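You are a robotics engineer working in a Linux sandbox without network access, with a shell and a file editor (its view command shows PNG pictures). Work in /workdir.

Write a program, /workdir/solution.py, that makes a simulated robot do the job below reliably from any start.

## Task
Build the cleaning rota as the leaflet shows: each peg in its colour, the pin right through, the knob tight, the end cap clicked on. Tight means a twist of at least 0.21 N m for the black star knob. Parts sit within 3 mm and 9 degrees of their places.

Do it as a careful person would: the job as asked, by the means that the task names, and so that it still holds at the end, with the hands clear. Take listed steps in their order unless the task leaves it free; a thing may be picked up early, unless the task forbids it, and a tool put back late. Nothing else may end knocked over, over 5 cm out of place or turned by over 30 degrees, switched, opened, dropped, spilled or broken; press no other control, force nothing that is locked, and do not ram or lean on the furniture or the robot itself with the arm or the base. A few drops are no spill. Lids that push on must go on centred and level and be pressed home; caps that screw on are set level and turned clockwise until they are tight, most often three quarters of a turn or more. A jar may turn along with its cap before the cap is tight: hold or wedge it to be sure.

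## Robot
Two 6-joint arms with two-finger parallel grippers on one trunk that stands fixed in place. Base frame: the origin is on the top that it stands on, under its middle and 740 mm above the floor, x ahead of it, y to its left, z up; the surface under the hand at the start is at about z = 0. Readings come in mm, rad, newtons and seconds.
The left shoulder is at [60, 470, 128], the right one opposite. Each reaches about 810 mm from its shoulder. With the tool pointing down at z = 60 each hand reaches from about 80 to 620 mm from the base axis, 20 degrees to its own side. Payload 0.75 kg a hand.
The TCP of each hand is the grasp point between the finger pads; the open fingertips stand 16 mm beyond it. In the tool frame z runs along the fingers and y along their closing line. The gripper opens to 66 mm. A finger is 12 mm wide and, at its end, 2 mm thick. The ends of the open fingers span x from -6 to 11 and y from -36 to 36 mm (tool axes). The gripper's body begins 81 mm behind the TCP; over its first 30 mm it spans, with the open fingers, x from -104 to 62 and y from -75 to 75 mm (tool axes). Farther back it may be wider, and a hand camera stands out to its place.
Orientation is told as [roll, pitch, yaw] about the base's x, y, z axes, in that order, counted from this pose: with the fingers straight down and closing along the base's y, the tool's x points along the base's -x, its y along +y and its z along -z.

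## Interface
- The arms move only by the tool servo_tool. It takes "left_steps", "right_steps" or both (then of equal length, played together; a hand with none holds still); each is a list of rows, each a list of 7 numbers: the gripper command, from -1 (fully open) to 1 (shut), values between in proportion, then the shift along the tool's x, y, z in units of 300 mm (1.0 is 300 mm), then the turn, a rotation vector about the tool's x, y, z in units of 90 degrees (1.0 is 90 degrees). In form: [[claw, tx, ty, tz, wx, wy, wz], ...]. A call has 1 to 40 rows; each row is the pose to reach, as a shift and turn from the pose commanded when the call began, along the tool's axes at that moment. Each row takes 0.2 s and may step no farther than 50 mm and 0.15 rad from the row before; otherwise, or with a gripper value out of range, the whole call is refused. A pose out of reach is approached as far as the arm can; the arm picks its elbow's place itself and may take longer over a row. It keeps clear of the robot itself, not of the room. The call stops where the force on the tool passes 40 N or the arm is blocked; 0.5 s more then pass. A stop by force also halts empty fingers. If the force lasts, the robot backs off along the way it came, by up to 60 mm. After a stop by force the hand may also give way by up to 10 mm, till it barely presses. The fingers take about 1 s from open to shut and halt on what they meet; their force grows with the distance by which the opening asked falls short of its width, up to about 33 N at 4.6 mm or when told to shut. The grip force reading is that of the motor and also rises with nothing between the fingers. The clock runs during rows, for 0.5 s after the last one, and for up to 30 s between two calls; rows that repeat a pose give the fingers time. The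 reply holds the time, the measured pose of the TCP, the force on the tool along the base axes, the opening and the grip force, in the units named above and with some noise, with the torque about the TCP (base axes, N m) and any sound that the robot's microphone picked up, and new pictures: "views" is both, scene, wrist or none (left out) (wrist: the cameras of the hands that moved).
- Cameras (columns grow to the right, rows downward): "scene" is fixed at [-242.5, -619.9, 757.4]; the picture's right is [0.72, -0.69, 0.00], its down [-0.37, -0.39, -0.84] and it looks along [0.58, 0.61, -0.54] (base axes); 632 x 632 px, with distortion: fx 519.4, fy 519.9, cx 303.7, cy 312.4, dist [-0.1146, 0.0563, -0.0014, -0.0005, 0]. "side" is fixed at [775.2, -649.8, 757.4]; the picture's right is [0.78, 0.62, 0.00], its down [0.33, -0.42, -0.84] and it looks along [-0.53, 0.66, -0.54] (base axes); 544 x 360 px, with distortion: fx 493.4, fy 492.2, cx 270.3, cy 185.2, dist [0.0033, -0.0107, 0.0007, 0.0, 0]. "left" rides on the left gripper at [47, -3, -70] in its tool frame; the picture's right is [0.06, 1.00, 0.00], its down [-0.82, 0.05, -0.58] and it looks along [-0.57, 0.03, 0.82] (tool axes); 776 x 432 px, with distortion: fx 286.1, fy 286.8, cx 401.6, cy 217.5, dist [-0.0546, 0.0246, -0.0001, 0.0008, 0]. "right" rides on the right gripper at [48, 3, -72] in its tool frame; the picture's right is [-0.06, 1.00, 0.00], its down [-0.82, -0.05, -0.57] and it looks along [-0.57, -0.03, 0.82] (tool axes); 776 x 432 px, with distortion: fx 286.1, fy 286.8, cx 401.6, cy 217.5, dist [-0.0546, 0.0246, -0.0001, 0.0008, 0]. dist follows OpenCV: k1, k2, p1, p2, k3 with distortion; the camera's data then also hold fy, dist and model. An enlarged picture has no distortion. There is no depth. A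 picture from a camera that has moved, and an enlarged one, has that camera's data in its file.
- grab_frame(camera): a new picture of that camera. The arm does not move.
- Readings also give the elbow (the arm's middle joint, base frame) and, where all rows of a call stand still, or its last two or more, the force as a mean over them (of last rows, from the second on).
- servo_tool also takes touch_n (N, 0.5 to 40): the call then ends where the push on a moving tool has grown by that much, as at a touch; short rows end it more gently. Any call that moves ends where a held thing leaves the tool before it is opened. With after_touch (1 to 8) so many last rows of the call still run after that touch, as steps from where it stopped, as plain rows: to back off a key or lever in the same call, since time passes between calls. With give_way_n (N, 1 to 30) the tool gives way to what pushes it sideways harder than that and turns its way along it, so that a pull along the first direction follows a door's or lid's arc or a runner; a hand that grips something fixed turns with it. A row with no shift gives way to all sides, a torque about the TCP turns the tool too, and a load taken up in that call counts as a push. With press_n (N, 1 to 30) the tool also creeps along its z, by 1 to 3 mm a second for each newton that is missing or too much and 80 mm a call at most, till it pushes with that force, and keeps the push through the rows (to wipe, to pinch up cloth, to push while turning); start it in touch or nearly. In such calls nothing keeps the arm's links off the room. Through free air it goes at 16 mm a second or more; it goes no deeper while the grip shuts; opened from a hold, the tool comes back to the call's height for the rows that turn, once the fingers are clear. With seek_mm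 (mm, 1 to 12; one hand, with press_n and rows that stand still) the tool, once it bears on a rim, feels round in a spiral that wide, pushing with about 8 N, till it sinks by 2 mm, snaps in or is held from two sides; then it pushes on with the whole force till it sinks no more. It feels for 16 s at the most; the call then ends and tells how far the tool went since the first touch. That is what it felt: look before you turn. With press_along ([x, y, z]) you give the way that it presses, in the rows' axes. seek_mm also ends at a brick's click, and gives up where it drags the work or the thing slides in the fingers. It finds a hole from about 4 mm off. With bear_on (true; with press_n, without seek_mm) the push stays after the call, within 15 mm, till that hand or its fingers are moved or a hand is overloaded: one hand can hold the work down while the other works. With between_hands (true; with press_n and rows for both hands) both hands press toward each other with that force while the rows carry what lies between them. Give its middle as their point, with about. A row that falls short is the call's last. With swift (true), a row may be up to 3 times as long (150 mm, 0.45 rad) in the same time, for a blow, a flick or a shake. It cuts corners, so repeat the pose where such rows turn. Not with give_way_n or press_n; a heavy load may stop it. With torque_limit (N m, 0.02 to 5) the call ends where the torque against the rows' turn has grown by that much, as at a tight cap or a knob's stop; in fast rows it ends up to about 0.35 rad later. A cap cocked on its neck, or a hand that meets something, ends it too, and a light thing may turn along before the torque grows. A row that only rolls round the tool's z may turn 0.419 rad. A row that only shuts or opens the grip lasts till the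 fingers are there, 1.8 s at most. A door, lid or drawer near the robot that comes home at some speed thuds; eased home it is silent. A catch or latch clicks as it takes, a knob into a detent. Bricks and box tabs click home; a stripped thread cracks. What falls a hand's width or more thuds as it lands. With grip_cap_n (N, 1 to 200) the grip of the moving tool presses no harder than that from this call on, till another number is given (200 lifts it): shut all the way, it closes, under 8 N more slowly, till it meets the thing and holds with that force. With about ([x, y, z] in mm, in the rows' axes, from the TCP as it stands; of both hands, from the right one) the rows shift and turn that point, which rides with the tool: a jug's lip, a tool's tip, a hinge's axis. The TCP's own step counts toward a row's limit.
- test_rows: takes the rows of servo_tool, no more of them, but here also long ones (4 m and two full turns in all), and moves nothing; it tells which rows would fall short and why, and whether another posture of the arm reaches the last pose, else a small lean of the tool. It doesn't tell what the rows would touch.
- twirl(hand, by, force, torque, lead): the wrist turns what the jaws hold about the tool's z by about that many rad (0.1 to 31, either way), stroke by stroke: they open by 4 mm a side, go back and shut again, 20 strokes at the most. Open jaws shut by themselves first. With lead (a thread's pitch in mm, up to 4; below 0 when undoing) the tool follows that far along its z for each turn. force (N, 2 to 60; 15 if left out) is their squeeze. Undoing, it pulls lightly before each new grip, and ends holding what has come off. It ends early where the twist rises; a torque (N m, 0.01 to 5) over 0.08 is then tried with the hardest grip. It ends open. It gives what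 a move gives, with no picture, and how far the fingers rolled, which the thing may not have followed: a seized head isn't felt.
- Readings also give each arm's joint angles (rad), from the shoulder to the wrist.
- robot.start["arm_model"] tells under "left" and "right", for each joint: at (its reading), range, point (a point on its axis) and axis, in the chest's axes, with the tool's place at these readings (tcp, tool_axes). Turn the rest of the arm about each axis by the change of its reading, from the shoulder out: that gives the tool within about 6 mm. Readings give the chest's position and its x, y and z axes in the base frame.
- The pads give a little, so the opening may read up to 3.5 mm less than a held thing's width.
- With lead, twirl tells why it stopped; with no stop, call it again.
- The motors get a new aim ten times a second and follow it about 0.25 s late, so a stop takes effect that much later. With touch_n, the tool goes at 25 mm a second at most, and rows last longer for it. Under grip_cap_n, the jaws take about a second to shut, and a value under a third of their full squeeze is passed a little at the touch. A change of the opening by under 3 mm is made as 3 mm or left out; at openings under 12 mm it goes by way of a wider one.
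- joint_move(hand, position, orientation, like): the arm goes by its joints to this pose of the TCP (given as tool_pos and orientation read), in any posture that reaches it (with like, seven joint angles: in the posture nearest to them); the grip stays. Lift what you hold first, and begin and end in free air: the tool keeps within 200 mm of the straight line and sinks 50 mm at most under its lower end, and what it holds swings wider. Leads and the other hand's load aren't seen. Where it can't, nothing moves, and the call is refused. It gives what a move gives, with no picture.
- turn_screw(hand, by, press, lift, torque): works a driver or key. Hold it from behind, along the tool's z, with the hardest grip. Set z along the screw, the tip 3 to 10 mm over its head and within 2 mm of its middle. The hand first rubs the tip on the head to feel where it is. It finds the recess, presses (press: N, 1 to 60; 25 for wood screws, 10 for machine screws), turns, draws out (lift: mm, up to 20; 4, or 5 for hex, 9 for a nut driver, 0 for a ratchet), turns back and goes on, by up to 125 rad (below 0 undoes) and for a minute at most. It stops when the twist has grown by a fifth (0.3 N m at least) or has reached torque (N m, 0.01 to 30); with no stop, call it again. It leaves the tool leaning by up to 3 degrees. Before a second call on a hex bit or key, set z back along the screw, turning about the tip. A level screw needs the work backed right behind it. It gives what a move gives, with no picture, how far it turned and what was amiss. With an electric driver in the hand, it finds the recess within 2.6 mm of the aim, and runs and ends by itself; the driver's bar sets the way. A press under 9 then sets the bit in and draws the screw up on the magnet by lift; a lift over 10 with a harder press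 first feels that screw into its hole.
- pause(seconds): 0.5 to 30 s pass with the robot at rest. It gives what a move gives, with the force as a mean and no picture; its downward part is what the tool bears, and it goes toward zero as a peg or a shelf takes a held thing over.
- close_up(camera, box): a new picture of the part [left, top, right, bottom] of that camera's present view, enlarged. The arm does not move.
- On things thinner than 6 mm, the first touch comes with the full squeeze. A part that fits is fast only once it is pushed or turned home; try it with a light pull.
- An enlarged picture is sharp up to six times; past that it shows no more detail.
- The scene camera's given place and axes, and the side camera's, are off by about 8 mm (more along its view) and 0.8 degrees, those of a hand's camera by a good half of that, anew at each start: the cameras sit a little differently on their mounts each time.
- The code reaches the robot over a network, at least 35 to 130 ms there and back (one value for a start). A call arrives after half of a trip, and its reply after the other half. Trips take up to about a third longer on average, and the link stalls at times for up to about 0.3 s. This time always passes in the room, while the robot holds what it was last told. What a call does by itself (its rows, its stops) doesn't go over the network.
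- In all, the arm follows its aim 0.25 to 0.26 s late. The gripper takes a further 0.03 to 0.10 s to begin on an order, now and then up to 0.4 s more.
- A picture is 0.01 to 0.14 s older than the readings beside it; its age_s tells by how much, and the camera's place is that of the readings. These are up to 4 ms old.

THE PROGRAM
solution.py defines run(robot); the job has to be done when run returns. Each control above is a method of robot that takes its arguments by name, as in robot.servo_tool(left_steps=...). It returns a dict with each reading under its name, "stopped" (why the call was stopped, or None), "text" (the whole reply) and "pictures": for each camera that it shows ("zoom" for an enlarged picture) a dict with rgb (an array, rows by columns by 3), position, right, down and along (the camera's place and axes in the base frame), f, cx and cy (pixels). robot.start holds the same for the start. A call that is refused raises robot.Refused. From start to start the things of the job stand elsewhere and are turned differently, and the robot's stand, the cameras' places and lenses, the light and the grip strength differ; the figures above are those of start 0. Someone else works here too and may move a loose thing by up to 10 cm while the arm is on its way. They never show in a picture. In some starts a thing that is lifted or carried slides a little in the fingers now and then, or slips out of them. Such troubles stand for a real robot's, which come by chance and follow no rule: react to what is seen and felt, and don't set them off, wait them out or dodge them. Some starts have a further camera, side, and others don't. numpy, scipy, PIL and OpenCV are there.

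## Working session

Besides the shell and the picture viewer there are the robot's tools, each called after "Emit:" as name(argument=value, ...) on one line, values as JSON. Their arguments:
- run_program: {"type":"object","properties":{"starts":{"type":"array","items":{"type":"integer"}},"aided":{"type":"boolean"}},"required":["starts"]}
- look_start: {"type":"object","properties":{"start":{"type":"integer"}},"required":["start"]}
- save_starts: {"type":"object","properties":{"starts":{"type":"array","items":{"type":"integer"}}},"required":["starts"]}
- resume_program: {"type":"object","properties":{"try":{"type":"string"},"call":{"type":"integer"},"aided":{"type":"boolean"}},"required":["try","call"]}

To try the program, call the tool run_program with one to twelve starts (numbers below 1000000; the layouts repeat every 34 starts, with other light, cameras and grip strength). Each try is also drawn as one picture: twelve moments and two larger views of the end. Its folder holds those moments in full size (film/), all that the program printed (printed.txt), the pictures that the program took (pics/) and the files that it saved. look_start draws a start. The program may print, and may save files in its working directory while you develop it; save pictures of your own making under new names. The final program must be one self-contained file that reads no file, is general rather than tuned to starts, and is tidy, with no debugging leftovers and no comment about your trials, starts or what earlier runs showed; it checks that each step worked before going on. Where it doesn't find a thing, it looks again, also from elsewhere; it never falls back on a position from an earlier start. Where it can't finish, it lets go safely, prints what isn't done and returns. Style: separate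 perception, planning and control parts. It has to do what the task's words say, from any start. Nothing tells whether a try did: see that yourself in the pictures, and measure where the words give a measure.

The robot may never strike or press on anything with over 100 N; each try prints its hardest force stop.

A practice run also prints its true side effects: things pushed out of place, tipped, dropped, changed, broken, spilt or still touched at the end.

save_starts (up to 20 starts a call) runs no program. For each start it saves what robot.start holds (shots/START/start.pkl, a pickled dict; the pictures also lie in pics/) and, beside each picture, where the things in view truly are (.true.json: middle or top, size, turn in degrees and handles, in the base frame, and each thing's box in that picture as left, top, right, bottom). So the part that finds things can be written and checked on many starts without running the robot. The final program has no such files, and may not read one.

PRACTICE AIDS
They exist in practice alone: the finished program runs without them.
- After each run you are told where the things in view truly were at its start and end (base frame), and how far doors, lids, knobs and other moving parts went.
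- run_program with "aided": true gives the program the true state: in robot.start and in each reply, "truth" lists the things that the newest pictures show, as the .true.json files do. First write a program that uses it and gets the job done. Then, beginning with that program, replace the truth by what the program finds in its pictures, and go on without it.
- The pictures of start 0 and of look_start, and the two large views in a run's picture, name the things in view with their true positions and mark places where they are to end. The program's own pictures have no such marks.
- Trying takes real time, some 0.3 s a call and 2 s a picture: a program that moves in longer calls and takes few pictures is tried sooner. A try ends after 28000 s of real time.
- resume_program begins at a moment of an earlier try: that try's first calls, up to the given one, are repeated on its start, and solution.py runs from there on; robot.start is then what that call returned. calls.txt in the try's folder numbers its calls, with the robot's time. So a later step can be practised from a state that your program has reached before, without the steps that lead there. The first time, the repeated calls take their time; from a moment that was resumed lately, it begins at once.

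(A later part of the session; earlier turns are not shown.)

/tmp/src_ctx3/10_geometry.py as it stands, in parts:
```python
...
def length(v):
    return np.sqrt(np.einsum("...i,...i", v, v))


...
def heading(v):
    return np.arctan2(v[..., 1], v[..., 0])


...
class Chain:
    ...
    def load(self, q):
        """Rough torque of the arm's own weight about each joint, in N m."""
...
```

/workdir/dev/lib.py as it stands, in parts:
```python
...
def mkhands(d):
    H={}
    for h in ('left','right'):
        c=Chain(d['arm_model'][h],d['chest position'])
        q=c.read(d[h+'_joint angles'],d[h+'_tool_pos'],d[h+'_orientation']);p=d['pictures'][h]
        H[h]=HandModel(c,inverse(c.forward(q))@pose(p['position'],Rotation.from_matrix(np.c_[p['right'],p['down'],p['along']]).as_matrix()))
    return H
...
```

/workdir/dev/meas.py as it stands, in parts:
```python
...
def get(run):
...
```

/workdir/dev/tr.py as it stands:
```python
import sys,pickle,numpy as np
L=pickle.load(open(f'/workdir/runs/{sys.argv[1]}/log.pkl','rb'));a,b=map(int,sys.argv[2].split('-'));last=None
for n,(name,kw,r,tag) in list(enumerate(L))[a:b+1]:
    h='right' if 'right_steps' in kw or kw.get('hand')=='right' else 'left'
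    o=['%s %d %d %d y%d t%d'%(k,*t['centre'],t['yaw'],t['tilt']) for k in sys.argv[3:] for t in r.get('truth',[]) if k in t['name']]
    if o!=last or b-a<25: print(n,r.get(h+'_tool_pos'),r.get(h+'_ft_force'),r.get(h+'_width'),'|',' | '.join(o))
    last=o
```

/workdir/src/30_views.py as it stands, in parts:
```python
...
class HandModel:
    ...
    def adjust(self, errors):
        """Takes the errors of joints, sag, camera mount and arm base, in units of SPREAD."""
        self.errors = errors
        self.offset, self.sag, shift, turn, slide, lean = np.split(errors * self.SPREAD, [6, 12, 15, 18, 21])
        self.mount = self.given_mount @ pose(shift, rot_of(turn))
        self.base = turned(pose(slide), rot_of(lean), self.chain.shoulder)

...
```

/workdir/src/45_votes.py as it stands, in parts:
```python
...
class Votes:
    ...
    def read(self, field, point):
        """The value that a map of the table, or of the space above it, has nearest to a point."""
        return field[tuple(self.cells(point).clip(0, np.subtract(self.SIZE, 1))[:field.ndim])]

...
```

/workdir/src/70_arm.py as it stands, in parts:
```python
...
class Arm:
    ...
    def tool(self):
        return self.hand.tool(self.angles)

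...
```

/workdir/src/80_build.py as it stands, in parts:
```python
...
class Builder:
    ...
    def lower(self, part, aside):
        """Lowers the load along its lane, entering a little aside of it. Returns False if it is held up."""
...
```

Emit:
run_program(starts=[0,1,2,3], aided=true)

```text
start 0: the program ran to its end; ended at 1061 s after 500 calls; force stops 0; side effects: none; picture: runs/019_start0/film.png
truly, at the start (base frame, mm): rota board middle [328.0, 367.0, 55.0], turned -89.0 degrees; flat spacer middle [160.0, -46.0, 4.0], turned -175.0 degrees; rota disc middle [236.0, 622.0, 14.0], turned -61.0 degrees; red room peg middle [321.0, 72.0, 26.0], turned -90.0 degrees; orange room peg middle [369.0, 118.0, 26.0], turned -90.0 degrees; yellow room peg middle [321.0, 164.0, 26.0], turned -90.0 degrees; green room peg middle [333.0, -40.0, 20.0], turned 119.0 degrees; blue room peg middle [369.0, 72.0, 26.0], turned -90.0 degrees; purple room peg middle [267.0, 210.0, 20.0], turned 39.0 degrees; black room peg middle [320.0, 207.0, 20.0], turned 96.0 degrees; white room peg middle [369.0, 26.0, 26.0], turned -90.0 degrees; red pointer middle [430.0, 675.0, 4.0], turned -118.0 degrees; lock pin middle [415.0, -35.0, 7.0], turned 80.0 degrees; tall collar middle [251.0, 167.0, 10.0], turned -4.0 degrees; title plate middle [430.0, 124.0, 31.0], turned -90.0 degrees; black star knob middle [226.0, 53.0, 8.0], turned 11.0 degrees
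truly, at the end (base frame, mm): rota board middle [327.0, 367.0, 55.0], turned -89.0 degrees; flat spacer middle [317.0, 367.0, 22.0], turned 179.0 degrees; rota disc middle [317.0, 367.0, 40.0], turned -91.0 degrees; red room peg middle [256.0, 598.0, 11.0], turned -41.0 degrees; orange room peg middle [338.0, 313.0, 41.0], turned 1.0 degrees; yellow room peg middle [294.0, 315.0, 41.0], turned -85.0 degrees; green room peg middle [333.0, -40.0, 20.0], turned 119.0 degrees; blue room peg middle [368.0, 73.0, 26.0], turned -90.0 degrees; purple room peg middle [267.0, 210.0, 20.0], turned 39.0 degrees; black room peg middle [320.0, 207.0, 20.0], turned 96.0 degrees; white room peg middle [368.0, 27.0, 26.0], turned -90.0 degrees; red pointer middle [293.0, 370.0, 56.0], turned -98.0 degrees; lock pin middle [285.0, 370.0, 48.0], turned -81.0 degrees; tall collar middle [251.0, 167.0, 10.0], turned -4.0 degrees; title plate middle [430.0, 124.0, 31.0], turned -90.0 degrees; black star knob middle [226.0, 53.0, 8.0], turned 11.0 degrees
spacer: it is not where it was
yellow peg: it is not in its place
pin: the fingers missed it
pin: it is not where it was
pin: the fingers cannot get at it
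Not done: pin, red peg, orange peg, yellow peg, green peg, blue peg, purple peg, black peg, white peg, collar, knob, cap, plate

start 1: the program ran to its end; ended at 711 s after 363 calls; force stops 0; side effects: none; picture: runs/019_start1/film.png
truly, at the start (base frame, mm): rota board middle [304.0, 385.0, 55.0], turned -102.0 degrees; flat spacer middle [35.0, 247.0, 4.0], turned 137.0 degrees; rota disc middle [209.0, 649.0, 14.0], turned 149.0 degrees; red room peg middle [183.0, 61.0, 20.0], turned 174.0 degrees; orange room peg middle [369.0, 118.0, 26.0], turned -90.0 degrees; yellow room peg middle [321.0, 164.0, 26.0], turned -90.0 degrees; green room peg middle [270.0, -1.0, 20.0], turned -121.0 degrees; blue room peg middle [449.0, 75.0, 20.0], turned -31.0 degrees; purple room peg middle [321.0, 118.0, 26.0], turned -90.0 degrees; black room peg middle [369.0, 164.0, 26.0], turned -90.0 degrees; white room peg middle [419.0, -35.0, 20.0], turned 152.0 degrees; red pointer middle [400.0, 607.0, 4.0], turned -85.0 degrees; lock pin middle [594.0, -26.0, 7.0], turned -138.0 degrees; tall collar middle [546.0, 57.0, 10.0], turned 122.0 degrees; title plate middle [483.0, 159.0, 31.0], turned -83.0 degrees; black star knob middle [199.0, -8.0, 8.0], turned -156.0 degrees
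truly, at the end (base frame, mm): rota board middle [304.0, 385.0, 55.0], turned -102.0 degrees; flat spacer middle [294.0, 387.0, 22.0], turned -144.0 degrees; rota disc middle [295.0, 387.0, 40.0], turned -98.0 degrees; red room peg middle [183.0, 61.0, 20.0], turned 174.0 degrees; orange room peg middle [369.0, 118.0, 26.0], turned -90.0 degrees; yellow room peg middle [321.0, 164.0, 26.0], turned -90.0 degrees; green room peg middle [270.0, -1.0, 20.0], turned -121.0 degrees; blue room peg middle [449.0, 75.0, 20.0], turned -31.0 degrees; purple room peg middle [321.0, 118.0, 26.0], turned -90.0 degrees; black room peg middle [369.0, 164.0, 26.0], turned -90.0 degrees; white room peg middle [419.0, -35.0, 20.0], turned 152.0 degrees; red pointer middle [271.0, 392.0, 56.0], turned -102.0 degrees; lock pin middle [118.0, -23.0, 7.0], turned 123.0 degrees; tall collar middle [546.0, 57.0, 10.0], turned 122.0 degrees; title plate middle [483.0, 159.0, 31.0], turned -83.0 degrees; black star knob middle [199.0, -8.0, 8.0], turned -156.0 degrees
pin: it does not go in
pin: the pointer is not where it was
pin: the pointer is not where it was
Not done: pin, red peg, orange peg, yellow peg, green peg, blue peg, purple peg, black peg, white peg, collar, knob, cap, plate

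start 2: the program ran to its end; ended at 1446 s after 757 calls; force stops 0; side effects: none; picture: runs/019_start2/film.png
truly, at the start (base frame, mm): rota board middle [352.0, 108.0, 55.0], turned -79.0 degrees; flat spacer middle [578.0, -200.0, 4.0], turned -2.0 degrees; rota disc middle [253.0, 359.0, 14.0], turned 105.0 degrees; red room peg middle [321.0, -178.0, 26.0], turned -90.0 degrees; orange room peg middle [369.0, -132.0, 26.0], turned -90.0 degrees; yellow room peg middle [167.0, -42.0, 20.0], turned -128.0 degrees; green room peg middle [264.0, -89.0, 20.0], turned 48.0 degrees; blue room peg middle [369.0, -178.0, 26.0], turned -90.0 degrees; purple room peg middle [220.0, -103.0, 20.0], turned 101.0 degrees; black room peg middle [369.0, -86.0, 26.0], turned -90.0 degrees; white room peg middle [360.0, -279.0, 10.0], turned -6.0 degrees; red pointer middle [410.0, 352.0, 4.0], turned -142.0 degrees; lock pin middle [422.0, -323.0, 7.0], turned -133.0 degrees; tall collar middle [160.0, 167.0, 10.0], turned -14.0 degrees; title plate middle [467.0, -107.0, 31.0], turned -106.0 degrees; black star knob middle [194.0, -202.0, 8.0], turned -70.0 degrees
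truly, at the end (base frame, mm): rota board middle [352.0, 108.0, 55.0], turned -79.0 degrees; flat spacer middle [342.0, 106.0, 22.0], turned -66.0 degrees; rota disc middle [342.0, 107.0, 40.0], turned -74.0 degrees; red room peg middle [165.0, 13.0, 10.0], turned -80.0 degrees; orange room peg middle [361.0, 142.0, 49.0], turned 25.0 degrees; yellow room peg middle [496.0, -110.0, 12.0], turned 81.0 degrees; green room peg middle [296.0, 71.0, 42.0], turned 96.0 degrees; blue room peg middle [174.0, -51.0, 20.0], turned -60.0 degrees; purple room peg middle [220.0, -103.0, 20.0], turned 101.0 degrees; black room peg middle [369.0, -86.0, 26.0], turned -90.0 degrees; white room peg middle [360.0, -279.0, 10.0], turned -6.0 degrees; red pointer middle [320.0, 98.0, 56.0], turned -70.0 degrees; lock pin middle [311.0, 96.0, 48.0], turned -86.0 degrees; tall collar middle [160.0, 167.0, 10.0], turned -14.0 degrees; title plate middle [467.0, -107.0, 31.0], turned -106.0 degrees; black star knob middle [194.0, -202.0, 8.0], turned -70.0 degrees
disc: stopped in row 5 (left hand): the held thing left the tool; the commanded pose is now the measured one
red peg: it does not go in
board: it did not stay where it was put
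pin: the fingers cannot get at it
blue peg: the pose is out of reach
pin: the fingers cannot get at it
pin: it is not where it was
Not done: pin, red peg, yellow peg, green peg, blue peg, purple peg, black peg, white peg, collar, knob, cap, plate

start 3: the program ran to its end; ended at 1576 s after 730 calls; force stops 0; side effects: none; picture: runs/019_start3/film.png
truly, at the start (base frame, mm): rota board middle [372.0, 348.0, 55.0], turned -78.0 degrees; flat spacer middle [255.0, -9.0, 4.0], turned 168.0 degrees; rota disc middle [227.0, 599.0, 14.0], turned 78.0 degrees; red room peg middle [321.0, 72.0, 26.0], turned -90.0 degrees; orange room peg middle [369.0, 118.0, 26.0], turned -90.0 degrees; yellow room peg middle [321.0, 164.0, 26.0], turned -90.0 degrees; green room peg middle [325.0, -44.0, 20.0], turned -138.0 degrees; blue room peg middle [369.0, 72.0, 26.0], turned -90.0 degrees; purple room peg middle [321.0, 118.0, 26.0], turned -90.0 degrees; black room peg middle [369.0, 164.0, 26.0], turned -90.0 degrees; white room peg middle [474.0, -66.0, 20.0], turned 8.0 degrees; red pointer middle [370.0, 550.0, 4.0], turned 0.0 degrees; lock pin middle [607.0, 54.0, 7.0], turned -29.0 degrees; tall collar middle [222.0, 141.0, 10.0], turned 64.0 degrees; title plate middle [455.0, 132.0, 31.0], turned -94.0 degrees; black star knob middle [149.0, 54.0, 8.0], turned -165.0 degrees
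truly, at the end (base frame, mm): rota board middle [372.0, 348.0, 55.0], turned -78.0 degrees; flat spacer middle [363.0, 346.0, 22.0], turned -167.0 degrees; rota disc middle [364.0, 346.0, 40.0], turned -78.0 degrees; red room peg middle [132.0, -52.0, 20.0], turned -127.0 degrees; orange room peg middle [221.0, -8.0, 20.0], turned -127.0 degrees; yellow room peg middle [177.0, 8.0, 20.0], turned -107.0 degrees; green room peg middle [228.0, 350.0, 11.0], turned 176.0 degrees; blue room peg middle [309.0, 366.0, 57.0], turned -83.0 degrees; purple room peg middle [319.0, 120.0, 26.0], turned -90.0 degrees; black room peg middle [366.0, 166.0, 26.0], turned -90.0 degrees; white room peg middle [474.0, -66.0, 20.0], turned 8.0 degrees; red pointer middle [339.0, 341.0, 56.0], turned -77.0 degrees; lock pin middle [331.0, 340.0, 48.0], turned -88.0 degrees; tall collar middle [222.0, 141.0, 10.0], turned 64.0 degrees; title plate middle [455.0, 132.0, 31.0], turned -94.0 degrees; black star knob middle [149.0, 54.0, 8.0], turned -165.0 degrees
red peg: the disc is not where it was
orange peg: the disc is not where it was
yellow peg: the disc is not where it was
green peg: it is not in its place
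pin: the fingers missed it
blue peg: it is not in its place
pin: it is not where it was
solution.py:872: RuntimeWarning: invalid value encountered in arccos
  turn = length(vector_of(off[:3, :3])) if part.yaws else np.arccos(min(off[2, 2], 1))
pin: the fingers cannot get at it
Not done: pin, red peg, orange peg, yellow peg, green peg, blue peg, purple peg, black peg, white peg, collar, knob, cap, plate
```

```bash
cd /workdir; grep -v '  down' runs/019_start0/trace.txt | cut -c1-140 | sed -n '1,125p'
```

```text
49 SURVEY 24
49 found spa 0.85 dis 0.72 poi 0.58 pin 0.52 red 1.02 ora 0.81 yel 1.01 gre 0.77 blu 1.08 pur 0.80 bla 0.61 whi 1.02 col 0.63 kno 0.64 cap 0
49 SPACER left 0.0 0.2  t107 cpu33
51   track spacer #1 s0.12 v1.00 [-2.7 -0.1 0 0 0 0]
51 SETBACK spacer it is not where it was
104 SURVEY 24
104 found spa 0.86 dis 0.68 poi 0.59 pin 0.50 red 1.03 ora 0.82 yel 1.03 gre 0.75 blu 1.08 pur 0.78 bla 0.60 whi 1.01 col 0.66 kno 0.68 cap 
104 SPACER left 15.0 0.4  t258 cpu56
106   track spacer #2 s0.77 v1.00 [0.1 -0.5 0.1 0 0 0]
111   shut 30.0 [0.4 0.4 -1.1] [0.1 -0.2 -0.5]
113   held #3 s0.60 v0.75 [0.2 0.1 -0.3 0 -0.7 0] or #4 s0.60 v0.75 [0.4 0.1 -0.5 -0.1 -1.8 0]
116   held #5 s0.33 v0.74 [-0.1 0.2 0.1 0 0.1 0] or #6 s0.33 v0.75 [-0.3 0.2 0.4 0 -0.5 0]
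116   track board #7 s0.82 v0.70 [0.6 -0.1 -0.3 0.1 0.1 0.1]
119   held #8 s0.30 v0.74 [0 0.1 0 0 0.1 0] or #9 s0.33 v0.77 [-0.4 0.1 4.4 0 10.6 0]
119    zoom #10 s0.32 v1.56 [0.0 0 -0.1 0.1 -0.3 0.1]
119   track board #11 s0.83 v0.67 [0.2 0 0.1 0 0.1 0]
119   lined [0.7 -0.1 -4.4] [0.4 0 0.3]
135   track spacer #12 s0.29 v0.74 [-0.9 -0.1 -0.4 0 0 0]
135 DISC left 0.0 0.2  t318 cpu57
137   track disc #13 s0.88 v0.70 [0.5 0.2 -0.3 0 0 -0.1]
142   shut 29.3 [0.4 0.2 0.7] [-0.3 -0.1 -0.7]
144   held #14 s0.88 v0.59 [-0.2 0.2 0.1 -0.1 -0.3 0] or #15 s0.88 v0.59 [-0.2 0.2 0.1 -0.1 -0.3 0]
146   held #16 s0.85 v0.60 [-0.2 0.2 0.1 -0.1 -0.3 0] or #17 s0.85 v0.60 [-0.2 0.2 0.1 -0.1 -0.3 0]
146   track board #18 s0.00 v0.00 [0.0 0 0 0 0 0]
148   held #19 s0.85 v0.60 [0.0 0 0 0 0 0] or #20 s0.85 v0.60 [0.0 0 0 0 0 0]
148   track board #21 s0.00 v0.00 [0.0 0 0 0 0 0]
148   lined [0.3 -1.3 -4.7] [0 0.1 -0.3]
165   track disc #22 s0.82 v0.83 [-0.9 0.3 -0.2 0 -0.1 0.2]
165 POINTER left 15.0 0.4  t360 cpu59
167   track pointer #23 s0.90 v1.00 [0.4 0.8 0 0 0 0.1]
172   shut 20.9 [0.3 0.2 -0.8] [-0.3 0.1 0.1]
174   held #24 s0.88 v0.78 [-0.5 0.2 0.8 0.1 -0.1 0] or #25 s0.89 v0.78 [-0.6 0.2 0.9 0.1 -0.2 0]
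176   held #26 s0.81 v0.78 [-0.5 0.2 0.6 0.2 0.6 0.1] or #27 s0.81 v0.78 [-0.6 0.2 0.7 0.2 0.5 0.1]
176   track board #28 s0.80 v0.44 [-0.3 -0.3 -0.1 0 0 0]
178   held #29 s0.78 v0.78 [0 0 -0.1 0.2 0.2 0] or #30 s0.78 v0.78 [0 0 -0.1 0.1 0.2 0]
178   track board #31 s0.79 v0.42 [0.3 0.2 0 0 0 0]
178   lined [0 0.6 -6.1] [0 -0.1 0.1]
191   track pointer #32 s0.86 v0.88 [-0.6 0.5 -1.0 0.2 -4.0 0]
192 PIN right -87.0 2.5 relay t193 cpu61
195   track pin #33 s0.44 v0.86 [-1.9 -0.6 0 0 0 0.8]
200   shut 14.4 [-0.2 1.4 -1.0] [-0.2 0.7 -0.7]
202   held #34 s0.35 v0.64 [-1.1 0 1.1 -0.1 -0.5 0.6] or #35 s0.40 v0.71 [-1.8 -0.2 4.3 -0.1 -6.7 0.5]
204   held #36 s0.37 v0.63 [-0.3 0 1.0 -0.1 -0.8 0.2] or #37 s0.47 v0.71 [-1.5 -0.3 5.1 0 -9.5 0]
210   track pin #38 s0.51 v0.88 [0.1 -3.5 0 0 0 -4.1]
211 PIN left 53.0 1.2  t400 cpu62
214   track pin #39 s0.37 v0.81 [3.9 0.9 -0.1 0 0 0.5]
220   shut 14.4 [0.2 1.4 -0.5] [-0.2 1.8 -1.1]
222   held #40 s0.50 v0.45 [-0.3 0.7 0.3 -0.3 0.4 -0.4] or #41 s0.51 v0.44 [-2.0 0.7 2.9 -0.5 -0.1 -0.6]
225   held #42 s0.31 v0.44 [0.2 0.5 0.1 -0.4 -0.2 -0.6] or #43 s0.30 v0.46 [4.7 0.4 -5.5 -0.4 0 -0.5]
225   track board #44 s0.77 v0.11 [0.1 -0.3 0.2 0 0 -0.1]
225   track disc #45 s0.70 v0.07 [0.1 0 0 0 0 0.2]
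225   track pointer #46 s0.89 v0.58 [-0.1 0.1 -0.5 0.6 -0.5 0.2]
228   held #47 s0.23 v0.44 [-0.1 0 0 -0.1 -0.1 -0.1] or #48 s0.24 v0.50 [-4.5 0.1 3.7 0 -4.6 0.1]
228    zoom #49 s0.27 v0.88 [0.0 0 0.1 0 0.1 0]
228   track board #50 s0.76 v0.14 [0 -0.1 0 0 0 0]
228   track disc #51 s0.68 v0.07 [0.0 0 0.1 0 0 0.1]
228    zoom #52 s0.68 v0.07 [0.0 0 0.1 0 0 0.1]
228   track pointer #53 s0.88 v0.52 [0.0 0 -0.2 -0.2 0.1 -0.1]
228   lined [0.6 -0.2 -6.2] [0.1 0.2 0.1]
240   track pin #54 s0.60 v0.38 [0.1 -0.5 -0.7 -0.8 0.7 0.2]
240 RED PEG left 0.0 0.3  t477 cpu63
243   track red peg #55 s0.83 v0.58 [0.2 -0.2 0 0 0 0]
248   shut 19.4 [-0.5 0.4 0.2] [0.3 -0.4 -0.1]
250   held #56 s0.73 v0.41 [-0.1 0.1 0.2 0.4 0.4 0] or #57 s0.74 v0.42 [-0.3 0.1 0.6 0.4 0.5 0]
252   held #58 s0.62 v0.41 [0 0.2 0.1 0.2 0.3 0] or #59 s0.63 v0.41 [-0.1 0.2 0.3 0.3 0.3 0]
252   track board #60 s0.79 v0.17 [0.0 0.6 -0.1 -0.1 0 0]
252   track disc #61 s0.60 v0.42 [0 -0.2 -0.2 0.1 0 -0.2]
255   held #62 s0.67 v0.41 [0 0 0.1 0.1 0.1 0] or #63 s0.66 v0.41 [-0.1 0 0.2 0.1 0.2 0]
255    zoom #64 s0.66 v0.89 [0.2 -0.1 -0.4 0.3 -0.2 -0.1]
255   track board #65 s0.79 v0.15 [0.2 -0.1 0.2 -0.1 0 0]
255   track disc #66 s0.59 v0.41 [0.0 -0.1 0 0 0 0]
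255    zoom #67 s0.62 v0.57 [0.0 -0.1 0 0.1 0 0]
255   lined [-0.5 -0.2 -6.3] [0.2 -0.1 -0.3]
256   hover 3.5 [-0.1 -0.2 0.7]
259   track red peg #68 s0.56 v0.59 [0.0 0.3 0.2 0 -0.5 0]
259 ORANGE PEG left 0.0 0.3  t505 cpu65
261   track orange peg #69 s0.69 v0.58 [0 -0.4 0 0 0 0]
266   shut 19.4 [0 0 -0.1] [0.0 0.2 0.1]
268   held #70 s0.56 v0.42 [0.2 0.2 0.2 -0.2 0.2 0] or #71 s0.56 v0.42 [0.1 0.2 0.3 -0.2 0.2 0]
270   held #72 s0.51 v0.42 [0.2 0.2 0.2 -0.1 0.1 0] or #73 s0.51 v0.42 [0.1 0.2 0.2 -0.1 0.2 0]
270   track board #74 s0.81 v0.16 [-0.4 -0.4 0 0 0 -0.1]
270   track disc #75 s0.81 v0.42 [0.1 0.2 0.1 -0.1 0.1 -0.1]
273   held #76 s0.51 v0.42 [0.0 0 0 -0.1 0.1 0] or #77 s0.51 v0.42 [0.1 0 0 -0.1 0.1 0]
273    zoom #78 s0.56 v0.88 [0.2 0 -0.4 0.1 -0.2 -0.1]
273   track board #79 s0.80 v0.15 [0.1 0.3 -0.3 0 0 0]
273   track disc #80 s0.79 v0.41 [0 0 0.1 0 0 0]
273    zoom #81 s0.79 v0.52 [0 -0.1 0.1 0 0.1 0]
273   lined [0.8 -0.5 -6.2] [0.0 -0.1 0.2]
274   hover 3.5 [0.1 -0.1 -0.9]
277   track orange peg #82 s0.53 v0.58 [-1.8 -1.4 -0.9 0.5 -1.3 0]
277 YELLOW PEG left 0.0 0.3  t529 cpu66
279   track yellow peg #83 s0.81 v0.59 [-0.4 0.2 0 0 0 0]
284   shut 19.4 [-0.9 -0.2 0.1] [0.3 -0.3 -0.5]
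286   held #84 s0.71 v0.41 [0.0 0.2 0.1 -0.2 0.2 0] or #85 s0.71 v0.42 [-0.1 0.2 0.3 -0.2 0.3 0]
288   held #86 s0.46 v0.42 [0.1 0.1 0.1 -0.1 0.1 0] or #87 s0.46 v0.42 [0.0 0.1 0.1 -0.1 0.2 0]
288   track board #88 s0.82 v0.20 [-0.6 0 0 0 0 0]
288   track disc #89 s0.86 v0.43 [-0.1 -0.2 0 0 0 -2.5]
291   held #90 s0.47 v0.41 [0.0 0 0 -0.1 0.1 0] or #91 s0.47 v0.41 [0.1 0.1 -0.1 -0.1 0.1 0]
291    zoom #92 s0.53 v0.88 [0.1 0 -0.1 0.1 -0.2 -0.2]
291   track board #93 s0.83 v0.20 [0.2 0.2 0 0 0 0]
291   track disc #94 s0.85 v0.46 [-0.1 -0.1 0 0.1 0 0]
291    zoom #95 s0.84 v0.54 [-0.1 -0.1 0 0.1 0 0]
291   lined [0.7 -0.3 -6.2] [-0.4 0 -0.1]
292   hover 3.5 [-0.1 0.1 -0.9]
295   track yellow peg #96 s0.57 v0.58 [0.4 0.9 0.2 -0.2 -0.4 0.2]
304   track board #97 s0.76 v1.26 [-0.8 -0.4 -0.3 0.1 0 0]
304   track pin #98 s0.13 v1.01 [-0.2 1.6 -1.1 -3.6 0 0.1]
304   track red peg #99 s0.44 v1.66 [-3.8 0.6 -2.4 0.7 -1.2 -0.2]
304   track orange peg #100 s0.54 v1.68 [0.6 0.2 0.7 -0.2 0.4 -0.7]
304   track yellow peg #101 s0.61 v1.75 [0.9 0 -0.1 -0.2 -0.1 -0.2]
304 SETBACK yellow peg it is not in its place
356 SURVEY 24
365   track board #102 s0.77 v1.27 [0.3 -0.1 -0.1 0 0.1 0]
365   track orange peg #103 s0.25 v1.70 [0.9 -0.6 -2.2 1.3 1.3 0]
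365   track yellow peg #104 s0.33 v1.59 [2.1 -0.9 -3.3 0.6 3.4 0.1]
365 found pin 0.32 red 0.74 yel 0.24 gre 0.77 blu 1.07 pur 0.80 bla 0.66 whi 0.96 col 0.66 kno 0.63 cap 0.85 pla 0.86
365 PIN left -15.0 0.8  t712 cpu85
368   track pin #105 s0.64 v0.16 [2.1 -0.1 0 0 0 6.2]
373   shut 0.0 [0.4 -1.4 -1.2] [0.3 0.3 0.7]
374 SETBACK pin the fingers missed it
425 SURVEY 24
434   track board #106 s0.78 v1.25 [0.2 0 -0.6 -0.1 0.1 0.1]
434   track orange peg #107 s0.26 v1.74 [1.0 0.5 1.8 -1.2 1.5 0]
434 found pin 0.32 red 0.75 yel 0.23 gre 0.78 blu 1.08 pur 0.80 bla 0.60 whi 1.03 col 0.62 kno 0.65 cap 0.87 pla 0.79
434 PIN left -15.0 0.9  t876 cpu103
```

```bash
cd /workdir/dev; cat > ev.py <<'E'
import sys,pickle,re,numpy as np
def short(n):
    w=n.split();return w[0] if 'room' in n else w[-1]
for run in sys.argv[1:]:
    L=pickle.load(open(f'/workdir/runs/{run}/log.pkl','rb'));T={}
    for l in open(f'/workdir/runs/{run}/trace.txt'):
        m=re.match(r'(\d+) ([A-Z].*)',l)
        if m: T.setdefault(int(m[1]),[]).append(m[2])
    last={};cur='';print('==',run,end='');prev=''
    for n,(name,kw,r,tag) in enumerate(L):
        o=[]
        for t in r.get('truth',[]):
            k=short(t['name']);v=np.r_[t['centre'],t['yaw'],t['tilt']]
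            if k in last and k!=cur:
                d=v-last[k][1];d[3]=(d[3]+180)%360-180
                if abs(d[:3]).max()>(2.5 if k in('disc','board') else 5) or (k in('disc','board') and abs(d[3])>1.5): o.append('%s(%d) %s'%(k,n-last[k][0],' '.join('%d'%x for x in d)))
                elif k in('disc','board'): last[k]=(n,last[k][1]);continue
            last[k]=(n,v)
        if o:
            h='right' if 'right_steps' in kw else 'left'
            print('\n   %d [%s z%.0f w%.0f]'%(n,h[0],r[h+'_tool_pos'][2],r[h+'_width']),'; '.join(o),end='');prev='e'
        for s in T.get(n,[]):
            w=s.split()
            if w[0] in('SETBACK','STOP','SOUND','CRASH','END') or 'UNCONF' in s:
                print('\n%d %s'%(n,s[:75]),end='');prev='e'
                if w[0]=='SETBACK': cur=''
            elif w[0]!='SURVEY':
                cur=w[0].lower();w=[x for x in w if x!='PEG'];print(('\n' if prev!='p' else ' | ')+'%d %s %s%.0f%s'%(n,cur,w[1][0].upper(),float(w[2]),'>'*('relay' in s)),end='');prev='p'
    print()
E
python3 ev.py 019_start0 019_start1 019_start2 019_start3
```

```text
== 019_start0
49 spacer L0
51 SETBACK spacer it is not where it was
104 spacer L15 | 135 disc L0 | 165 pointer L15 | 192 pin R-87> | 211 pin L53 | 240 red L0 | 259 orange L0
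   275 [l z79 w30] disc(1) 0 0 0 -3 0
277 yellow L0
   293 [l z80 w30] disc(1) 0 1 0 8 0; red(1) 50 43 0 28 133; orange(1) 7 4 2 -161 7
   294 [l z125 w30] disc(1) 0 -1 0 -7 0; red(1) -102 157 -30 -171 -43; orange(1) -7 -3 -2 -34 -7; pointer(1) 0 7 -1 -17 3; pin(1) 1 7 0 -6 0
   295 [l z126 w30] red(1) -44 38 0 0 0
   296 [l z169 w66] red(1) -18 16 0 -180 0
304 SETBACK yellow peg it is not in its place
365 pin L-15
374 SETBACK pin the fingers missed it
434 pin L-15
438 SETBACK pin it is not where it was
498 SETBACK pin the fingers cannot get at it
500 END cpu 126 mem 562
== 019_start1
49 spacer L0 | 80 disc L0 | 111 pointer L15 | 137 pin L45
200 SETBACK pin it does not go in
   201 [l z153 w15] pin(1) 0 -1 18 0 0
   202 [l z135 w15] pin(1) -73 -448 -16 -89 66
   203 [l z28 w15] pin(1) -145 -138 -99 -26 18
   205 [l z30 w15] pin(1) -3 -6 1 0 -3
   207 [l z26 w15] pin(1) 0 1 -7 0 0
262 pin L53
276 SETBACK pin the pointer is not where it was
   277 [l z148 w15] pin(1) -1 0 23 1 0
   278 [l z196 w15] pin(1) -228 -405 55 -107 79
   279 [l z33 w15] pin(1) 6 -65 -163 -1 1
338 pin L53
351 SETBACK pin the pointer is not where it was
   352 [l z149 w15] pin(1) -1 0 20 0 0
   353 [l z127 w15] pin(1) -162 -336 -19 -110 73
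   354 [l z38 w15] pin(1) -46 -60 -87 -15 8
363 END cpu 81 mem 379
== 019_start2
51 spacer R28 | 119 disc L0
129 STOP stopped in row 5 (left hand): the held thing left the tool; the comman
129 SETBACK disc stopped in row 5 (left hand): the held thing left the tool; th
180 disc L15 | 216 pointer L15 | 243 pin R53
   281 [r z107 w14] disc(1) 0 1 0 -2 1
307 red R37
   336 [r z75 w20] disc(1) -1 0 0 -3 -1
   341 [r z72 w20] disc(1) 0 0 1 2 4
   344 [r z72 w20] disc(1) 0 0 0 -3 0
   346 [r z72 w20] disc(1) 0 0 0 2 0
   352 [r z71 w20] disc(1) 0 0 0 -2 0
   354 [r z72 w20] disc(1) 0 0 0 2 0
   357 [r z71 w20] disc(1) 0 0 0 4 0
   360 [r z69 w20] disc(1) 0 0 0 -2 0
   362 [r z69 w20] disc(1) 0 0 0 3 0
368 SETBACK red peg it does not go in
   369 [r z150 w20] red(1) 1 3 83 0 0
   370 [r z99 w20] red(1) -194 -83 -59 83 -30
   371 [r z42 w20] red(1) -15 -28 -57 16 6
   373 [r z36 w20] red(1) 6 4 0 0 -10
   376 [r z21 w26] red(1) -22 0 -9 68 77
378 SETBACK board it did not stay where it was put
437 SETBACK pin the fingers cannot get at it
488 pin L15
   509 [l z110 w14] disc(1) 0 0 -1 2 -4
   513 [l z86 w14] disc(1) 1 0 0 -4 0
517 orange R-15
   531 [r z72 w20] disc(1) 0 1 0 -2 0
547 yellow L0 | 569 green R-15
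   603 [r z84 w30] disc(1) -1 0 0 5 0; orange(1) -4 86 8 67 90; yellow(1) 202 -162 -18 169 153
603 SOUND thud
   604 [r z132 w30] yellow(1) -37 2 -11 20 -57
605 blue R28
625 SETBACK blue peg the pose is out of reach
   626 [r z151 w20] blue(1) 1 0 61 0 -1
   627 [r z89 w20] blue(1) -92 -135 -65 -104 12
   628 [r z59 w20] blue(1) -12 -21 -29 -12 -2
   630 [r z47 w20] blue(1) -1 -7 -11 -1 -14
693 SETBACK pin the fingers cannot get at it
753 pin L45
756 SETBACK pin it is not where it was
757 END cpu 150 mem 554
== 019_start3
49 spacer L0 | 80 disc L0 | 123 pointer L0 | 150 pin L-87> | 168 pin L53
   192 [l z88 w14] disc(1) 0 0 0 6 0
   193 [l z83 w14] disc(1) 1 0 0 4 0
196 red L0
208 SETBACK red peg the disc is not where it was
   209 [l z156 w20] red(1) 1 3 66 1 1
   210 [l z52 w20] red(1) -286 -387 -105 -66 -1
279 orange L0
290 SETBACK orange peg the disc is not where it was
   291 [l z158 w19] orange(1) 2 0 67 1 2
   292 [l z56 w19] orange(1) -177 -304 -102 -52 -1
   294 [l z45 w19] orange(1) 5 -2 -11 1 -1
360 yellow L0
371 SETBACK yellow peg the disc is not where it was
   372 [l z157 w20] yellow(1) 1 1 64 0 2
   373 [l z54 w20] yellow(1) -175 -280 -103 -6 -1
   375 [l z46 w20] yellow(1) 1 -3 -7 0 0
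440 green L-15
467 SETBACK green peg it is not in its place
528 pin L37
536 SETBACK pin the fingers missed it
588 blue L0
616 SETBACK blue peg it is not in its place
676 pin L37
678 SETBACK pin it is not where it was
729 SETBACK pin the fingers cannot get at it
730 END cpu 169 mem 577
```

```bash
cd /workdir/dev; python3 tr.py 019_start3 90-196 'rota disc' | cut -c1-120; python3 tr.py 019_start1 100-140 'rota disc' | cut -c1-120; grep -E '^(9[0-9]|1[0-2][0-9]) ' ../runs/019_start3/trace.txt | cut -c1-100 | head -30
```

```text
90 [229.7, 599.5, 64.3] [1.5, 0.9, -8.4] 28.4 | rota disc 225 599 47 y78 t1
91 [361.2, 443.6, 168.3] [-9.3, 0.0, -5.5] 28.4 | rota disc 360 449 150 y-31 t1
92 [361.7, 342.6, 155.1] [1.8, -0.5, 2.7] 28.4 | rota disc 363 348 136 y-78 t1
94 [361.2, 340.8, 148.7] [0.7, -1.3, 3.1] 28.4 | rota disc 362 346 130 y-78 t0
96 [361.7, 342.1, 145.5] [0.9, -0.6, 3.1] 28.4 | rota disc 363 347 127 y-78 t0
97 [361.8, 341.2, 142.4] [1.5, 0.9, 2.4] 28.4 | rota disc 363 346 124 y-78 t0
98 [361.6, 341.0, 137.6] [2.0, -0.3, 3.5] 28.4 | rota disc 363 346 119 y-78 t0
99 [362.1, 340.5, 132.5] [1.5, -0.7, 3.0] 28.4 | rota disc 363 346 114 y-78 t0
100 [361.9, 341.5, 124.3] [0.7, 0.0, 2.9] 28.4 | rota disc 363 346 106 y-78 t0
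101 [361.9, 340.5, 116.3] [1.3, 0.3, 2.6] 28.4 | rota disc 363 345 98 y-78 t0
102 [362.7, 340.2, 112.5] [-0.1, -0.5, 13.5] 27.4 | rota disc 363 345 95 y-87 t1
103 [362.4, 340.8, 153.2] [2.3, -0.8, -8.0] 27.2 | rota disc 363 347 135 y-86 t2
105 [362.6, 341.0, 148.1] [2.1, -2.4, 2.3] 27.2 | rota disc 363 347 130 y-87 t0
107 [361.7, 340.5, 145.6] [2.5, -0.7, 3.0] 27.2 | rota disc 362 346 127 y-87 t0
108 [362.5, 340.5, 142.3] [1.7, -0.5, 3.6] 27.2 | rota disc 363 346 124 y-87 t0
109 [362.2, 341.0, 137.8] [0.4, -0.9, 2.9] 27.2 | rota disc 363 346 120 y-87 t0
110 [362.6, 340.7, 130.9] [-0.1, 0.5, 2.8] 27.2 | rota disc 363 346 113 y-87 t0
111 [361.7, 340.9, 123.9] [1.4, 1.1, 3.3] 27.2 | rota disc 362 346 106 y-87 t0
112 [362.8, 340.8, 116.3] [1.0, -1.0, 3.0] 27.2 | rota disc 363 346 98 y-87 t0
113 [363.1, 340.9, 109.2] [1.8, -0.2, 3.4] 27.2 | rota disc 363 346 91 y-87 t0
114 [362.9, 340.8, 102.8] [0.4, 0.3, 3.3] 27.2 | rota disc 363 346 85 y-87 t0
115 [362.7, 341.3, 94.8] [1.2, -0.8, 3.2] 27.2 | rota disc 363 346 77 y-87 t0
116 [362.5, 341.7, 88.0] [1.5, -0.6, 3.7] 27.2 | rota disc 363 346 70 y-87 t0
117 [363.1, 341.2, 80.9] [0.2, 0.4, 3.6] 27.2 | rota disc 363 346 63 y-87 t0
118 [363.5, 341.2, 73.6] [0.1, -0.6, 4.6] 27.2 | rota disc 363 346 56 y-87 t0
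119 [363.5, 341.5, 66.9] [0.5, 0.5, 3.9] 27.2 | rota disc 363 346 49 y-88 t0
120 [363.7, 341.4, 59.4] [1.0, 0.7, 4.0] 27.2 | rota disc 363 346 42 y-88 t0
121 [363.6, 341.4, 59.2] [-1.1, 0.4, 2.8] 37.2 | rota disc 363 346 40 y-88 t0
187 [344.9, 336.9, 119.3] [1.5, 0.2, 6.2] 14.5 | rota disc 364 346 40 y-88 t0
192 [343.5, 337.9, 88.4] [-9.3, 2.8, 1.4] 14.5 | rota disc 363 346 40 y-82 t0
193 [344.1, 336.1, 83.1] [1.1, 0.6, 7.0] 14.5 | rota disc 364 346 40 y-78 t0
100 [292.8, 386.6, 113.8] [0.8, 0.5, 3.2] 27.4 | rota disc 294 387 98 y-97 t0
101 [292.5, 386.5, 106.5] [1.0, 0.5, 2.8] 27.4 | rota disc 294 387 91 y-97 t0
102 [293.1, 386.0, 100.7] [-0.2, 0.0, 3.5] 27.4 | rota disc 294 387 85 y-97 t0
103 [292.7, 386.7, 92.6] [0.6, -0.8, 4.1] 27.4 | rota disc 294 387 77 y-97 t0
104 [292.6, 387.5, 85.2] [-0.3, 0.8, 3.3] 27.4 | rota disc 294 388 70 y-97 t0
105 [292.7, 387.4, 79.2] [1.0, 0.3, 2.9] 27.4 | rota disc 294 387 63 y-97 t0
106 [292.5, 387.1, 71.1] [0.6, 0.0, 3.1] 27.4 | rota disc 293 387 55 y-97 t0
107 [292.8, 387.0, 63.6] [1.5, -0.2, 2.8] 27.4 | rota disc 294 387 48 y-98 t0
108 [292.7, 387.6, 57.6] [0.8, -0.8, 4.1] 27.4 | rota disc 294 387 42 y-98 t1
109 [293.3, 388.4, 56.8] [-1.2, 0.4, 4.0] 38.3 | rota disc 294 387 40 y-98 t0
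90   held #13 s0.73 v0.49 [-0.3 -0.5 -0.1 0.2 -0.4 0.2] or #14 s0.73 v0.49 [-0.3 -0.5 -0.1 0.2 -0.4 
93   held #15 s0.84 v0.49 [-0.3 -0.5 -0.1 0.2 -0.4 0.3] or #16 s0.84 v0.49 [-0.3 -0.5 -0.1 0.2 -0.4 
93   track board #17 s0.00 v0.00 [0.0 0 0 0 0 0]
95   held #18 s0.84 v0.49 [0 0 0 0 0 0] or #19 s0.84 v0.49 [0 0 0 0 0 0]
95   track board #20 s0.00 v0.00 [0.0 0 0 0 0 0]
95   lined [0.6 0.1 -5.5] [0.1 0.1 -0.1]
96   down 86 [0.1 -1.1 -0.7] 3.1
97   down 83.5 [-0.1 0 0] 2.4
98   down 79.5 [0.4 0.1 0.8] 3.5
99   down 72.4 [-0.1 0.7 -1.2] 3.0
100   down 65.2 [0.2 -0.3 -0.1] 2.9
101   down 58.1 [0.4 0.8 0.6] 2.6
102   down 51.0 [-0.6 1.3 -2.7] 13.5
104   held #21 s0.21 v0.48 [0.3 0.1 -0.6 -0.5 0.8 -0.2] or #22 s0.20 v0.48 [0.3 0.1 -0.5 -0.5 0.8 -0
104   track board #23 s0.00 v0.00 [0.0 0 0 0 0 0]
106   held #24 s0.21 v0.48 [0 0 0 0 0 0] or #25 s0.21 v0.48 [0 0 0 0 0 0]
106   track board #26 s0.00 v0.00 [0.0 0 0 0 0 0]
106   lined [-0.3 -0.4 -5.4] [-0.4 -0.2 0]
107   down 86 [0.5 0.2 -1.1] 3.0
108   down 83.5 [-0.4 0.4 -0.3] 3.6
109   down 79.5 [0 -0.1 0.2] 2.9
110   down 72.4 [-0.4 0.2 0] 2.8
111   down 65.2 [0.6 0 -0.2] 3.3
112   down 58.1 [-0.2 0.2 0.2] 3.0
113   down 51.0 [-0.5 0.1 0.2] 3.4
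114   down 43.8 [-0.2 0.5 -0.6] 3.3
115   down 36.7 [0.2 0.1 0.3] 3.2
116   down 29.5 [0.4 -0.3 -0.1] 3.7
117   down 22.4 [-0.2 0.5 -0.2] 3.6
118   down 15.3 [-0.3 0.6 -0.1] 4.6
```

```bash
cd /workdir/dev; cat > t43.py <<'E'
from meas import *
for name,lo,hi in (('rota disc',26,31),('knob',22,29),('spacer',27,33),('collar',16,20)):
  o=set()
  for f in sorted(glob.glob('/workdir/runs/0[01][0-9]_*/state.pkl')):
    L=pickle.load(open(f.replace('state','log'),'rb'));S=pickle.load(open(f,'rb'));S.pop('maps',0);H=mkhands(L[0][2])
    if not S: continue
    for h,(e,t) in zip(H.values(),max(S.values(),key=lambda s:s['call'])['hands']): h.adjust(e)
    for n,kw,r,tag in L[1:]:
        s='right' if 'right_steps' in kw else 'left'
        if s+'_steps' not in kw or kw[s+'_steps'][0][0]<1: continue
        for t in r.get('truth',[]):
            if name in t['name'] and length(np.subtract(t['centre'],r[s+'_tool_pos']))<35 and lo<r[s+'_width']<hi:
                T=H[s].tool(H[s].chain.read(r[s+'_joint angles'],r[s+'_tool_pos'],r[s+'_orientation']))
                o.add((int(round((np.degrees(heading(T[:3,1]))-t['yaw'])%180/2)*2),r[s+'_width']))
  d={}
  for a,w in o: d.setdefault(a,[]).append(w)
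  print(name,' '.join('%d:%.1f'%(a,np.mean(d[a])) for a in sorted(d)))
E
python3 t43.py
```

```text
Traceback (most recent call last):
  File "/workdir/dev/t43.py", line 12, in <module>
    if name in t['name'] and length(np.subtract(t['centre'],r[s+'_tool_pos']))<35 and lo<r[s+'_width']<hi:
                                                            ~^^^^^^^^^^^^^^^
KeyError: 'left_tool_pos'
```

```bash
cd /workdir/dev; sed -i "s/if s+'_steps' not in kw or/if s+'_steps' not in kw or s+'_tool_pos' not in r or/" t43.py; python3 t43.py; python3 - <<'E'
import glob,pickle
for f in sorted(glob.glob('/workdir/runs/0[01][0-9]_*/state.pkl')):
    L=pickle.load(open(f.replace('state','log'),'rb'))
    for k,(n,kw,r,tag) in enumerate(L):
        if n=='servo_tool' and ('left_tool_pos' not in r and 'left_steps' in kw): print(f,k,r['text'][:400]);break
E
```

```text
rota disc 0:29.3 2:29.3 22:27.2 24:27.2 30:28.2 46:29.4 66:27.4 68:27.4 74:28.3 104:28.4 106:28.4 114:27.3 180:29.3
knob 16:27.4 18:27.2 20:26.8 22:26.8 64:27.0 66:26.8 68:26.6 86:22.4 88:22.4 90:22.8 92:23.6 94:23.9 98:25.5 100:25.8 104:26.2 108:26.8 110:26.8 112:26.6 152:27.2 154:27.0 156:26.8
spacer 6:30.7 8:30.7 14:29.8 16:29.6 22:28.7 24:28.7 28:29.3 58:30.0 76:29.9 78:29.9
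collar 6:17.9 8:17.9
```

```bash
cd /workdir; awk '/^def _run\(robot\)/{p=1} p' runs/017_start0/solution.py | grep -v _RESUME | head -40; grep -v -E 'sight|held|bring|shut|down|aim' runs/017_start0/trace.txt | cut -c1-150 | head -70; cd dev; python3 tr.py 019_start0 130-300 'spacer' 'rota disc'| cut -c1-130; python3 tr.py 019_start1 86-101 'rota disc' | cut -c1-120
```

```text
def _run(robot):
    b, arm = begin(robot)
    b.check_load = lambda v: None
    disc = b.part['disc']
    def others(r=None): return ' '.join('%d/%d/%d' % (t['centre'][2], t['tilt'], t['yaw']) for t in (r or arm.reply)['truth'] if t['name'].split()[0] in ('orange', 'yellow', 'green', 'lock', 'red'))
    def shake(n):
        spot = apply(disc.place, [-62, 0, 12]); tip = np.array([2, 0, 16.])
        arm.asked_opening = 0
        b.go(pose(spot + 30 * UP, TOOL_DOWN))
        for k, depth in enumerate(np.tile([1.5, 2, 2.5], n)):
            for h in (3, -depth):
                arm.slide(spot + h * UP - apply(arm.tool, tip), tip, 3)
            yaw = int(truth('disc').split()[4][1:])
            if yaw != -89: arm.slide(disc.place[:3, 1] * (yaw + 89) * 1.0, tip)
            bad = sum(t['tilt'] > 30 for t in arm.reply['truth'] if 'peg' in t['name'])
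            if k % 3 == 2 or bad: TRACE('now', k, truth('disc')[5:], truth('board')[5:14], others(), extra(arm.reply))
            if bad: raise Setback('burst')
        arm.slide(50 * UP)
        b.sight(disc, [arm.look()], [1.5, 1.5, 0.7, 0.1, 0.1, 2], 0.2)
    b.install(b.part['green peg']); shake(7)
    b.install(b.part['pointer']); shake(7)
    b.install(b.part['pin']); shake(7)
0 GREEN PEG left -15.0 True t300 cpu1
26 STOP stopped in row 3 (left hand): the force on the tool passed its limit at 40 N (the readings are from after the stop); the commanded pose is now
27 now 0 319 366 40 y-85 t2  328 367  11/91/66 29/90/-101 29/90/161 46/8/153 4/0/-118 7/84/80 stops so far: 1, the hardest at 40 N
27 CRASH Traceback (most recent call last):
  File "solution.py", line 1447, in run
    try: _run(LOG)
         ~~~~^^^^^
  File "solution.py", line 1483, in _run
    b.install(b.part['green peg']); shake(7)
                                    ~~~~~^^^
  File "solution.py", line 1480, in shake
    if bad: raise Setback('burst')
            ^^^^^^^^^^^^^^^^^^^^^^
<run_path>.Setback: burst

27 END cpu 1 mem 189
130 [321.4, 363.8, 63.3] [1.1, -0.6, 5.3] 30.0 | spacer 318 367 51 y-178 t0 | rota disc 236 622 14 y-61 t0
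131 [320.7, 363.6, 55.6] [1.2, -0.8, 4.1] 30.0 | spacer 317 367 44 y-178 t0 | rota disc 236 622 14 y-61 t0
132 [320.9, 363.5, 47.1] [1.7, -2.4, 4.0] 30.0 | spacer 317 367 35 y-178 t0 | rota disc 236 622 14 y-61 t0
133 [321.4, 363.2, 47.2] [3.0, -1.0, 0.8] 41.0 | spacer 317 367 22 y179 t0 | rota disc 236 622 14 y-61 t0
143 [236.3, 624.9, 64.8] [1.4, 0.2, -8.4] 29.3 | spacer 317 367 22 y179 t0 | rota disc 234 622 48 y-61 t1
145 [318.2, 366.7, 153.3] [-0.1, 0.3, 2.8] 29.3 | spacer 317 367 22 y179 t0 | rota disc 317 368 136 y-90 t1
146 [318.1, 366.8, 153.1] [0.8, 0.9, 3.1] 29.3 | spacer 317 367 22 y179 t0 | rota disc 316 368 136 y-90 t1
147 [319.4, 367.3, 146.0] [2.8, -2.4, 3.8] 29.3 | spacer 317 367 22 y179 t0 | rota disc 317 368 129 y-89 t0
149 [319.8, 366.4, 144.4] [0.4, -0.2, 3.3] 29.3 | spacer 317 367 22 y179 t0 | rota disc 318 368 127 y-89 t0
150 [319.8, 366.3, 140.9] [1.6, 0.3, 2.9] 29.3 | spacer 317 367 22 y179 t0 | rota disc 318 367 124 y-89 t0
151 [320.0, 365.8, 136.1] [0.7, 0.2, 3.2] 29.3 | spacer 317 367 22 y179 t0 | rota disc 318 367 119 y-89 t0
152 [319.3, 366.1, 130.3] [2.0, -0.1, 3.7] 29.3 | spacer 317 367 22 y179 t0 | rota disc 318 367 113 y-89 t0
153 [320.6, 365.3, 121.8] [0.3, -0.3, 4.1] 29.3 | spacer 317 367 22 y179 t0 | rota disc 319 367 105 y-89 t0
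154 [319.4, 366.8, 116.0] [0.8, 0.2, 3.0] 29.3 | spacer 317 367 22 y179 t0 | rota disc 317 368 99 y-89 t0
155 [319.7, 365.0, 108.1] [0.7, 0.8, 3.7] 29.3 | spacer 317 367 22 y179 t0 | rota disc 318 366 91 y-89 t0
156 [319.6, 365.6, 99.5] [0.9, -0.6, 4.0] 29.3 | spacer 317 367 22 y179 t0 | rota disc 318 367 82 y-89 t0
157 [319.6, 365.9, 95.1] [0.7, -1.7, 3.9] 29.3 | spacer 317 367 22 y179 t0 | rota disc 318 367 78 y-89 t0
158 [319.7, 366.1, 87.0] [1.2, -1.0, 3.8] 29.3 | spacer 317 367 22 y179 t0 | rota disc 318 367 70 y-89 t0
159 [319.4, 366.1, 80.0] [1.0, 0.2, 4.0] 29.3 | spacer 317 367 22 y179 t0 | rota disc 317 367 63 y-89 t0
160 [320.0, 366.1, 72.8] [2.2, -0.4, 3.7] 29.3 | spacer 317 367 22 y179 t0 | rota disc 318 367 56 y-89 t0
161 [320.3, 365.7, 64.9] [1.2, -0.1, 3.9] 29.3 | spacer 317 367 22 y179 t0 | rota disc 318 367 48 y-89 t0
162 [319.5, 366.1, 59.0] [1.3, -0.9, 4.0] 29.3 | spacer 317 367 22 y179 t0 | rota disc 318 367 42 y-89 t0
163 [319.1, 366.2, 58.9] [2.8, -1.0, 1.5] 39.1 | spacer 317 367 22 y179 t0 | rota disc 317 367 40 y-89 t0
275 [341.9, 312.1, 79.3] [2.1, -0.5, 0.4] 29.6 | spacer 317 367 22 y-180 t0 | rota disc 317 367 40 y-92 t0
293 [293.0, 311.5, 79.7] [1.5, -1.9, 0.7] 29.6 | spacer 317 366 22 y179 t0 | rota disc 317 368 40 y-84 t0
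294 [293.9, 310.8, 125.2] [0.0, -1.4, -6.7] 29.6 | spacer 317 367 22 y179 t0 | rota disc 317 367 40 y-91 t0
86 [214.3, 644.8, 29.0] [0.5, 0.3, 4.2] 39.5 | rota disc 209 649 14 y149 t0
87 [214.5, 644.6, 28.9] [1.5, -0.3, 3.8] 28.3 | rota disc 208 648 14 y149 t0
88 [213.9, 645.0, 63.5] [0.8, 0.5, -8.6] 27.4 | rota disc 207 649 49 y157 t1
89 [214.0, 645.1, 63.7] [0.1, 1.6, -7.4] 27.4 | rota disc 207 649 49 y157 t1
90 [290.7, 387.3, 176.5] [0.7, 0.8, 2.2] 27.4 | rota disc 292 389 161 y-95 t1
91 [290.9, 386.9, 150.4] [1.2, -0.1, 3.1] 27.4 | rota disc 292 389 135 y-95 t1
92 [290.8, 386.9, 150.3] [0.1, -0.9, 4.2] 27.4 | rota disc 292 389 135 y-95 t1
93 [292.2, 387.2, 146.3] [1.4, -0.4, 3.0] 27.4 | rota disc 294 389 131 y-97 t0
94 [292.1, 387.2, 146.1] [1.0, -0.8, 2.4] 27.4 | rota disc 294 389 130 y-97 t0
95 [292.8, 387.2, 142.3] [0.0, 0.1, 3.3] 27.4 | rota disc 294 388 127 y-97 t0
96 [292.6, 385.8, 139.0] [0.4, 0.5, 3.0] 27.4 | rota disc 294 387 124 y-97 t0
97 [292.7, 385.8, 135.3] [1.1, -0.1, 2.9] 27.4 | rota disc 294 387 120 y-97 t0
98 [292.5, 385.9, 128.1] [0.4, -0.7, 3.5] 27.4 | rota disc 294 387 112 y-97 t0
99 [292.6, 387.0, 121.2] [1.1, 0.4, 3.7] 27.4 | rota disc 294 388 106 y-97 t0
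100 [292.8, 386.6, 113.8] [0.8, 0.5, 3.2] 27.4 | rota disc 294 387 98 y-97 t0
101 [292.5, 386.5, 106.5] [1.0, 0.5, 2.8] 27.4 | rota disc 294 387 91 y-97 t0
```

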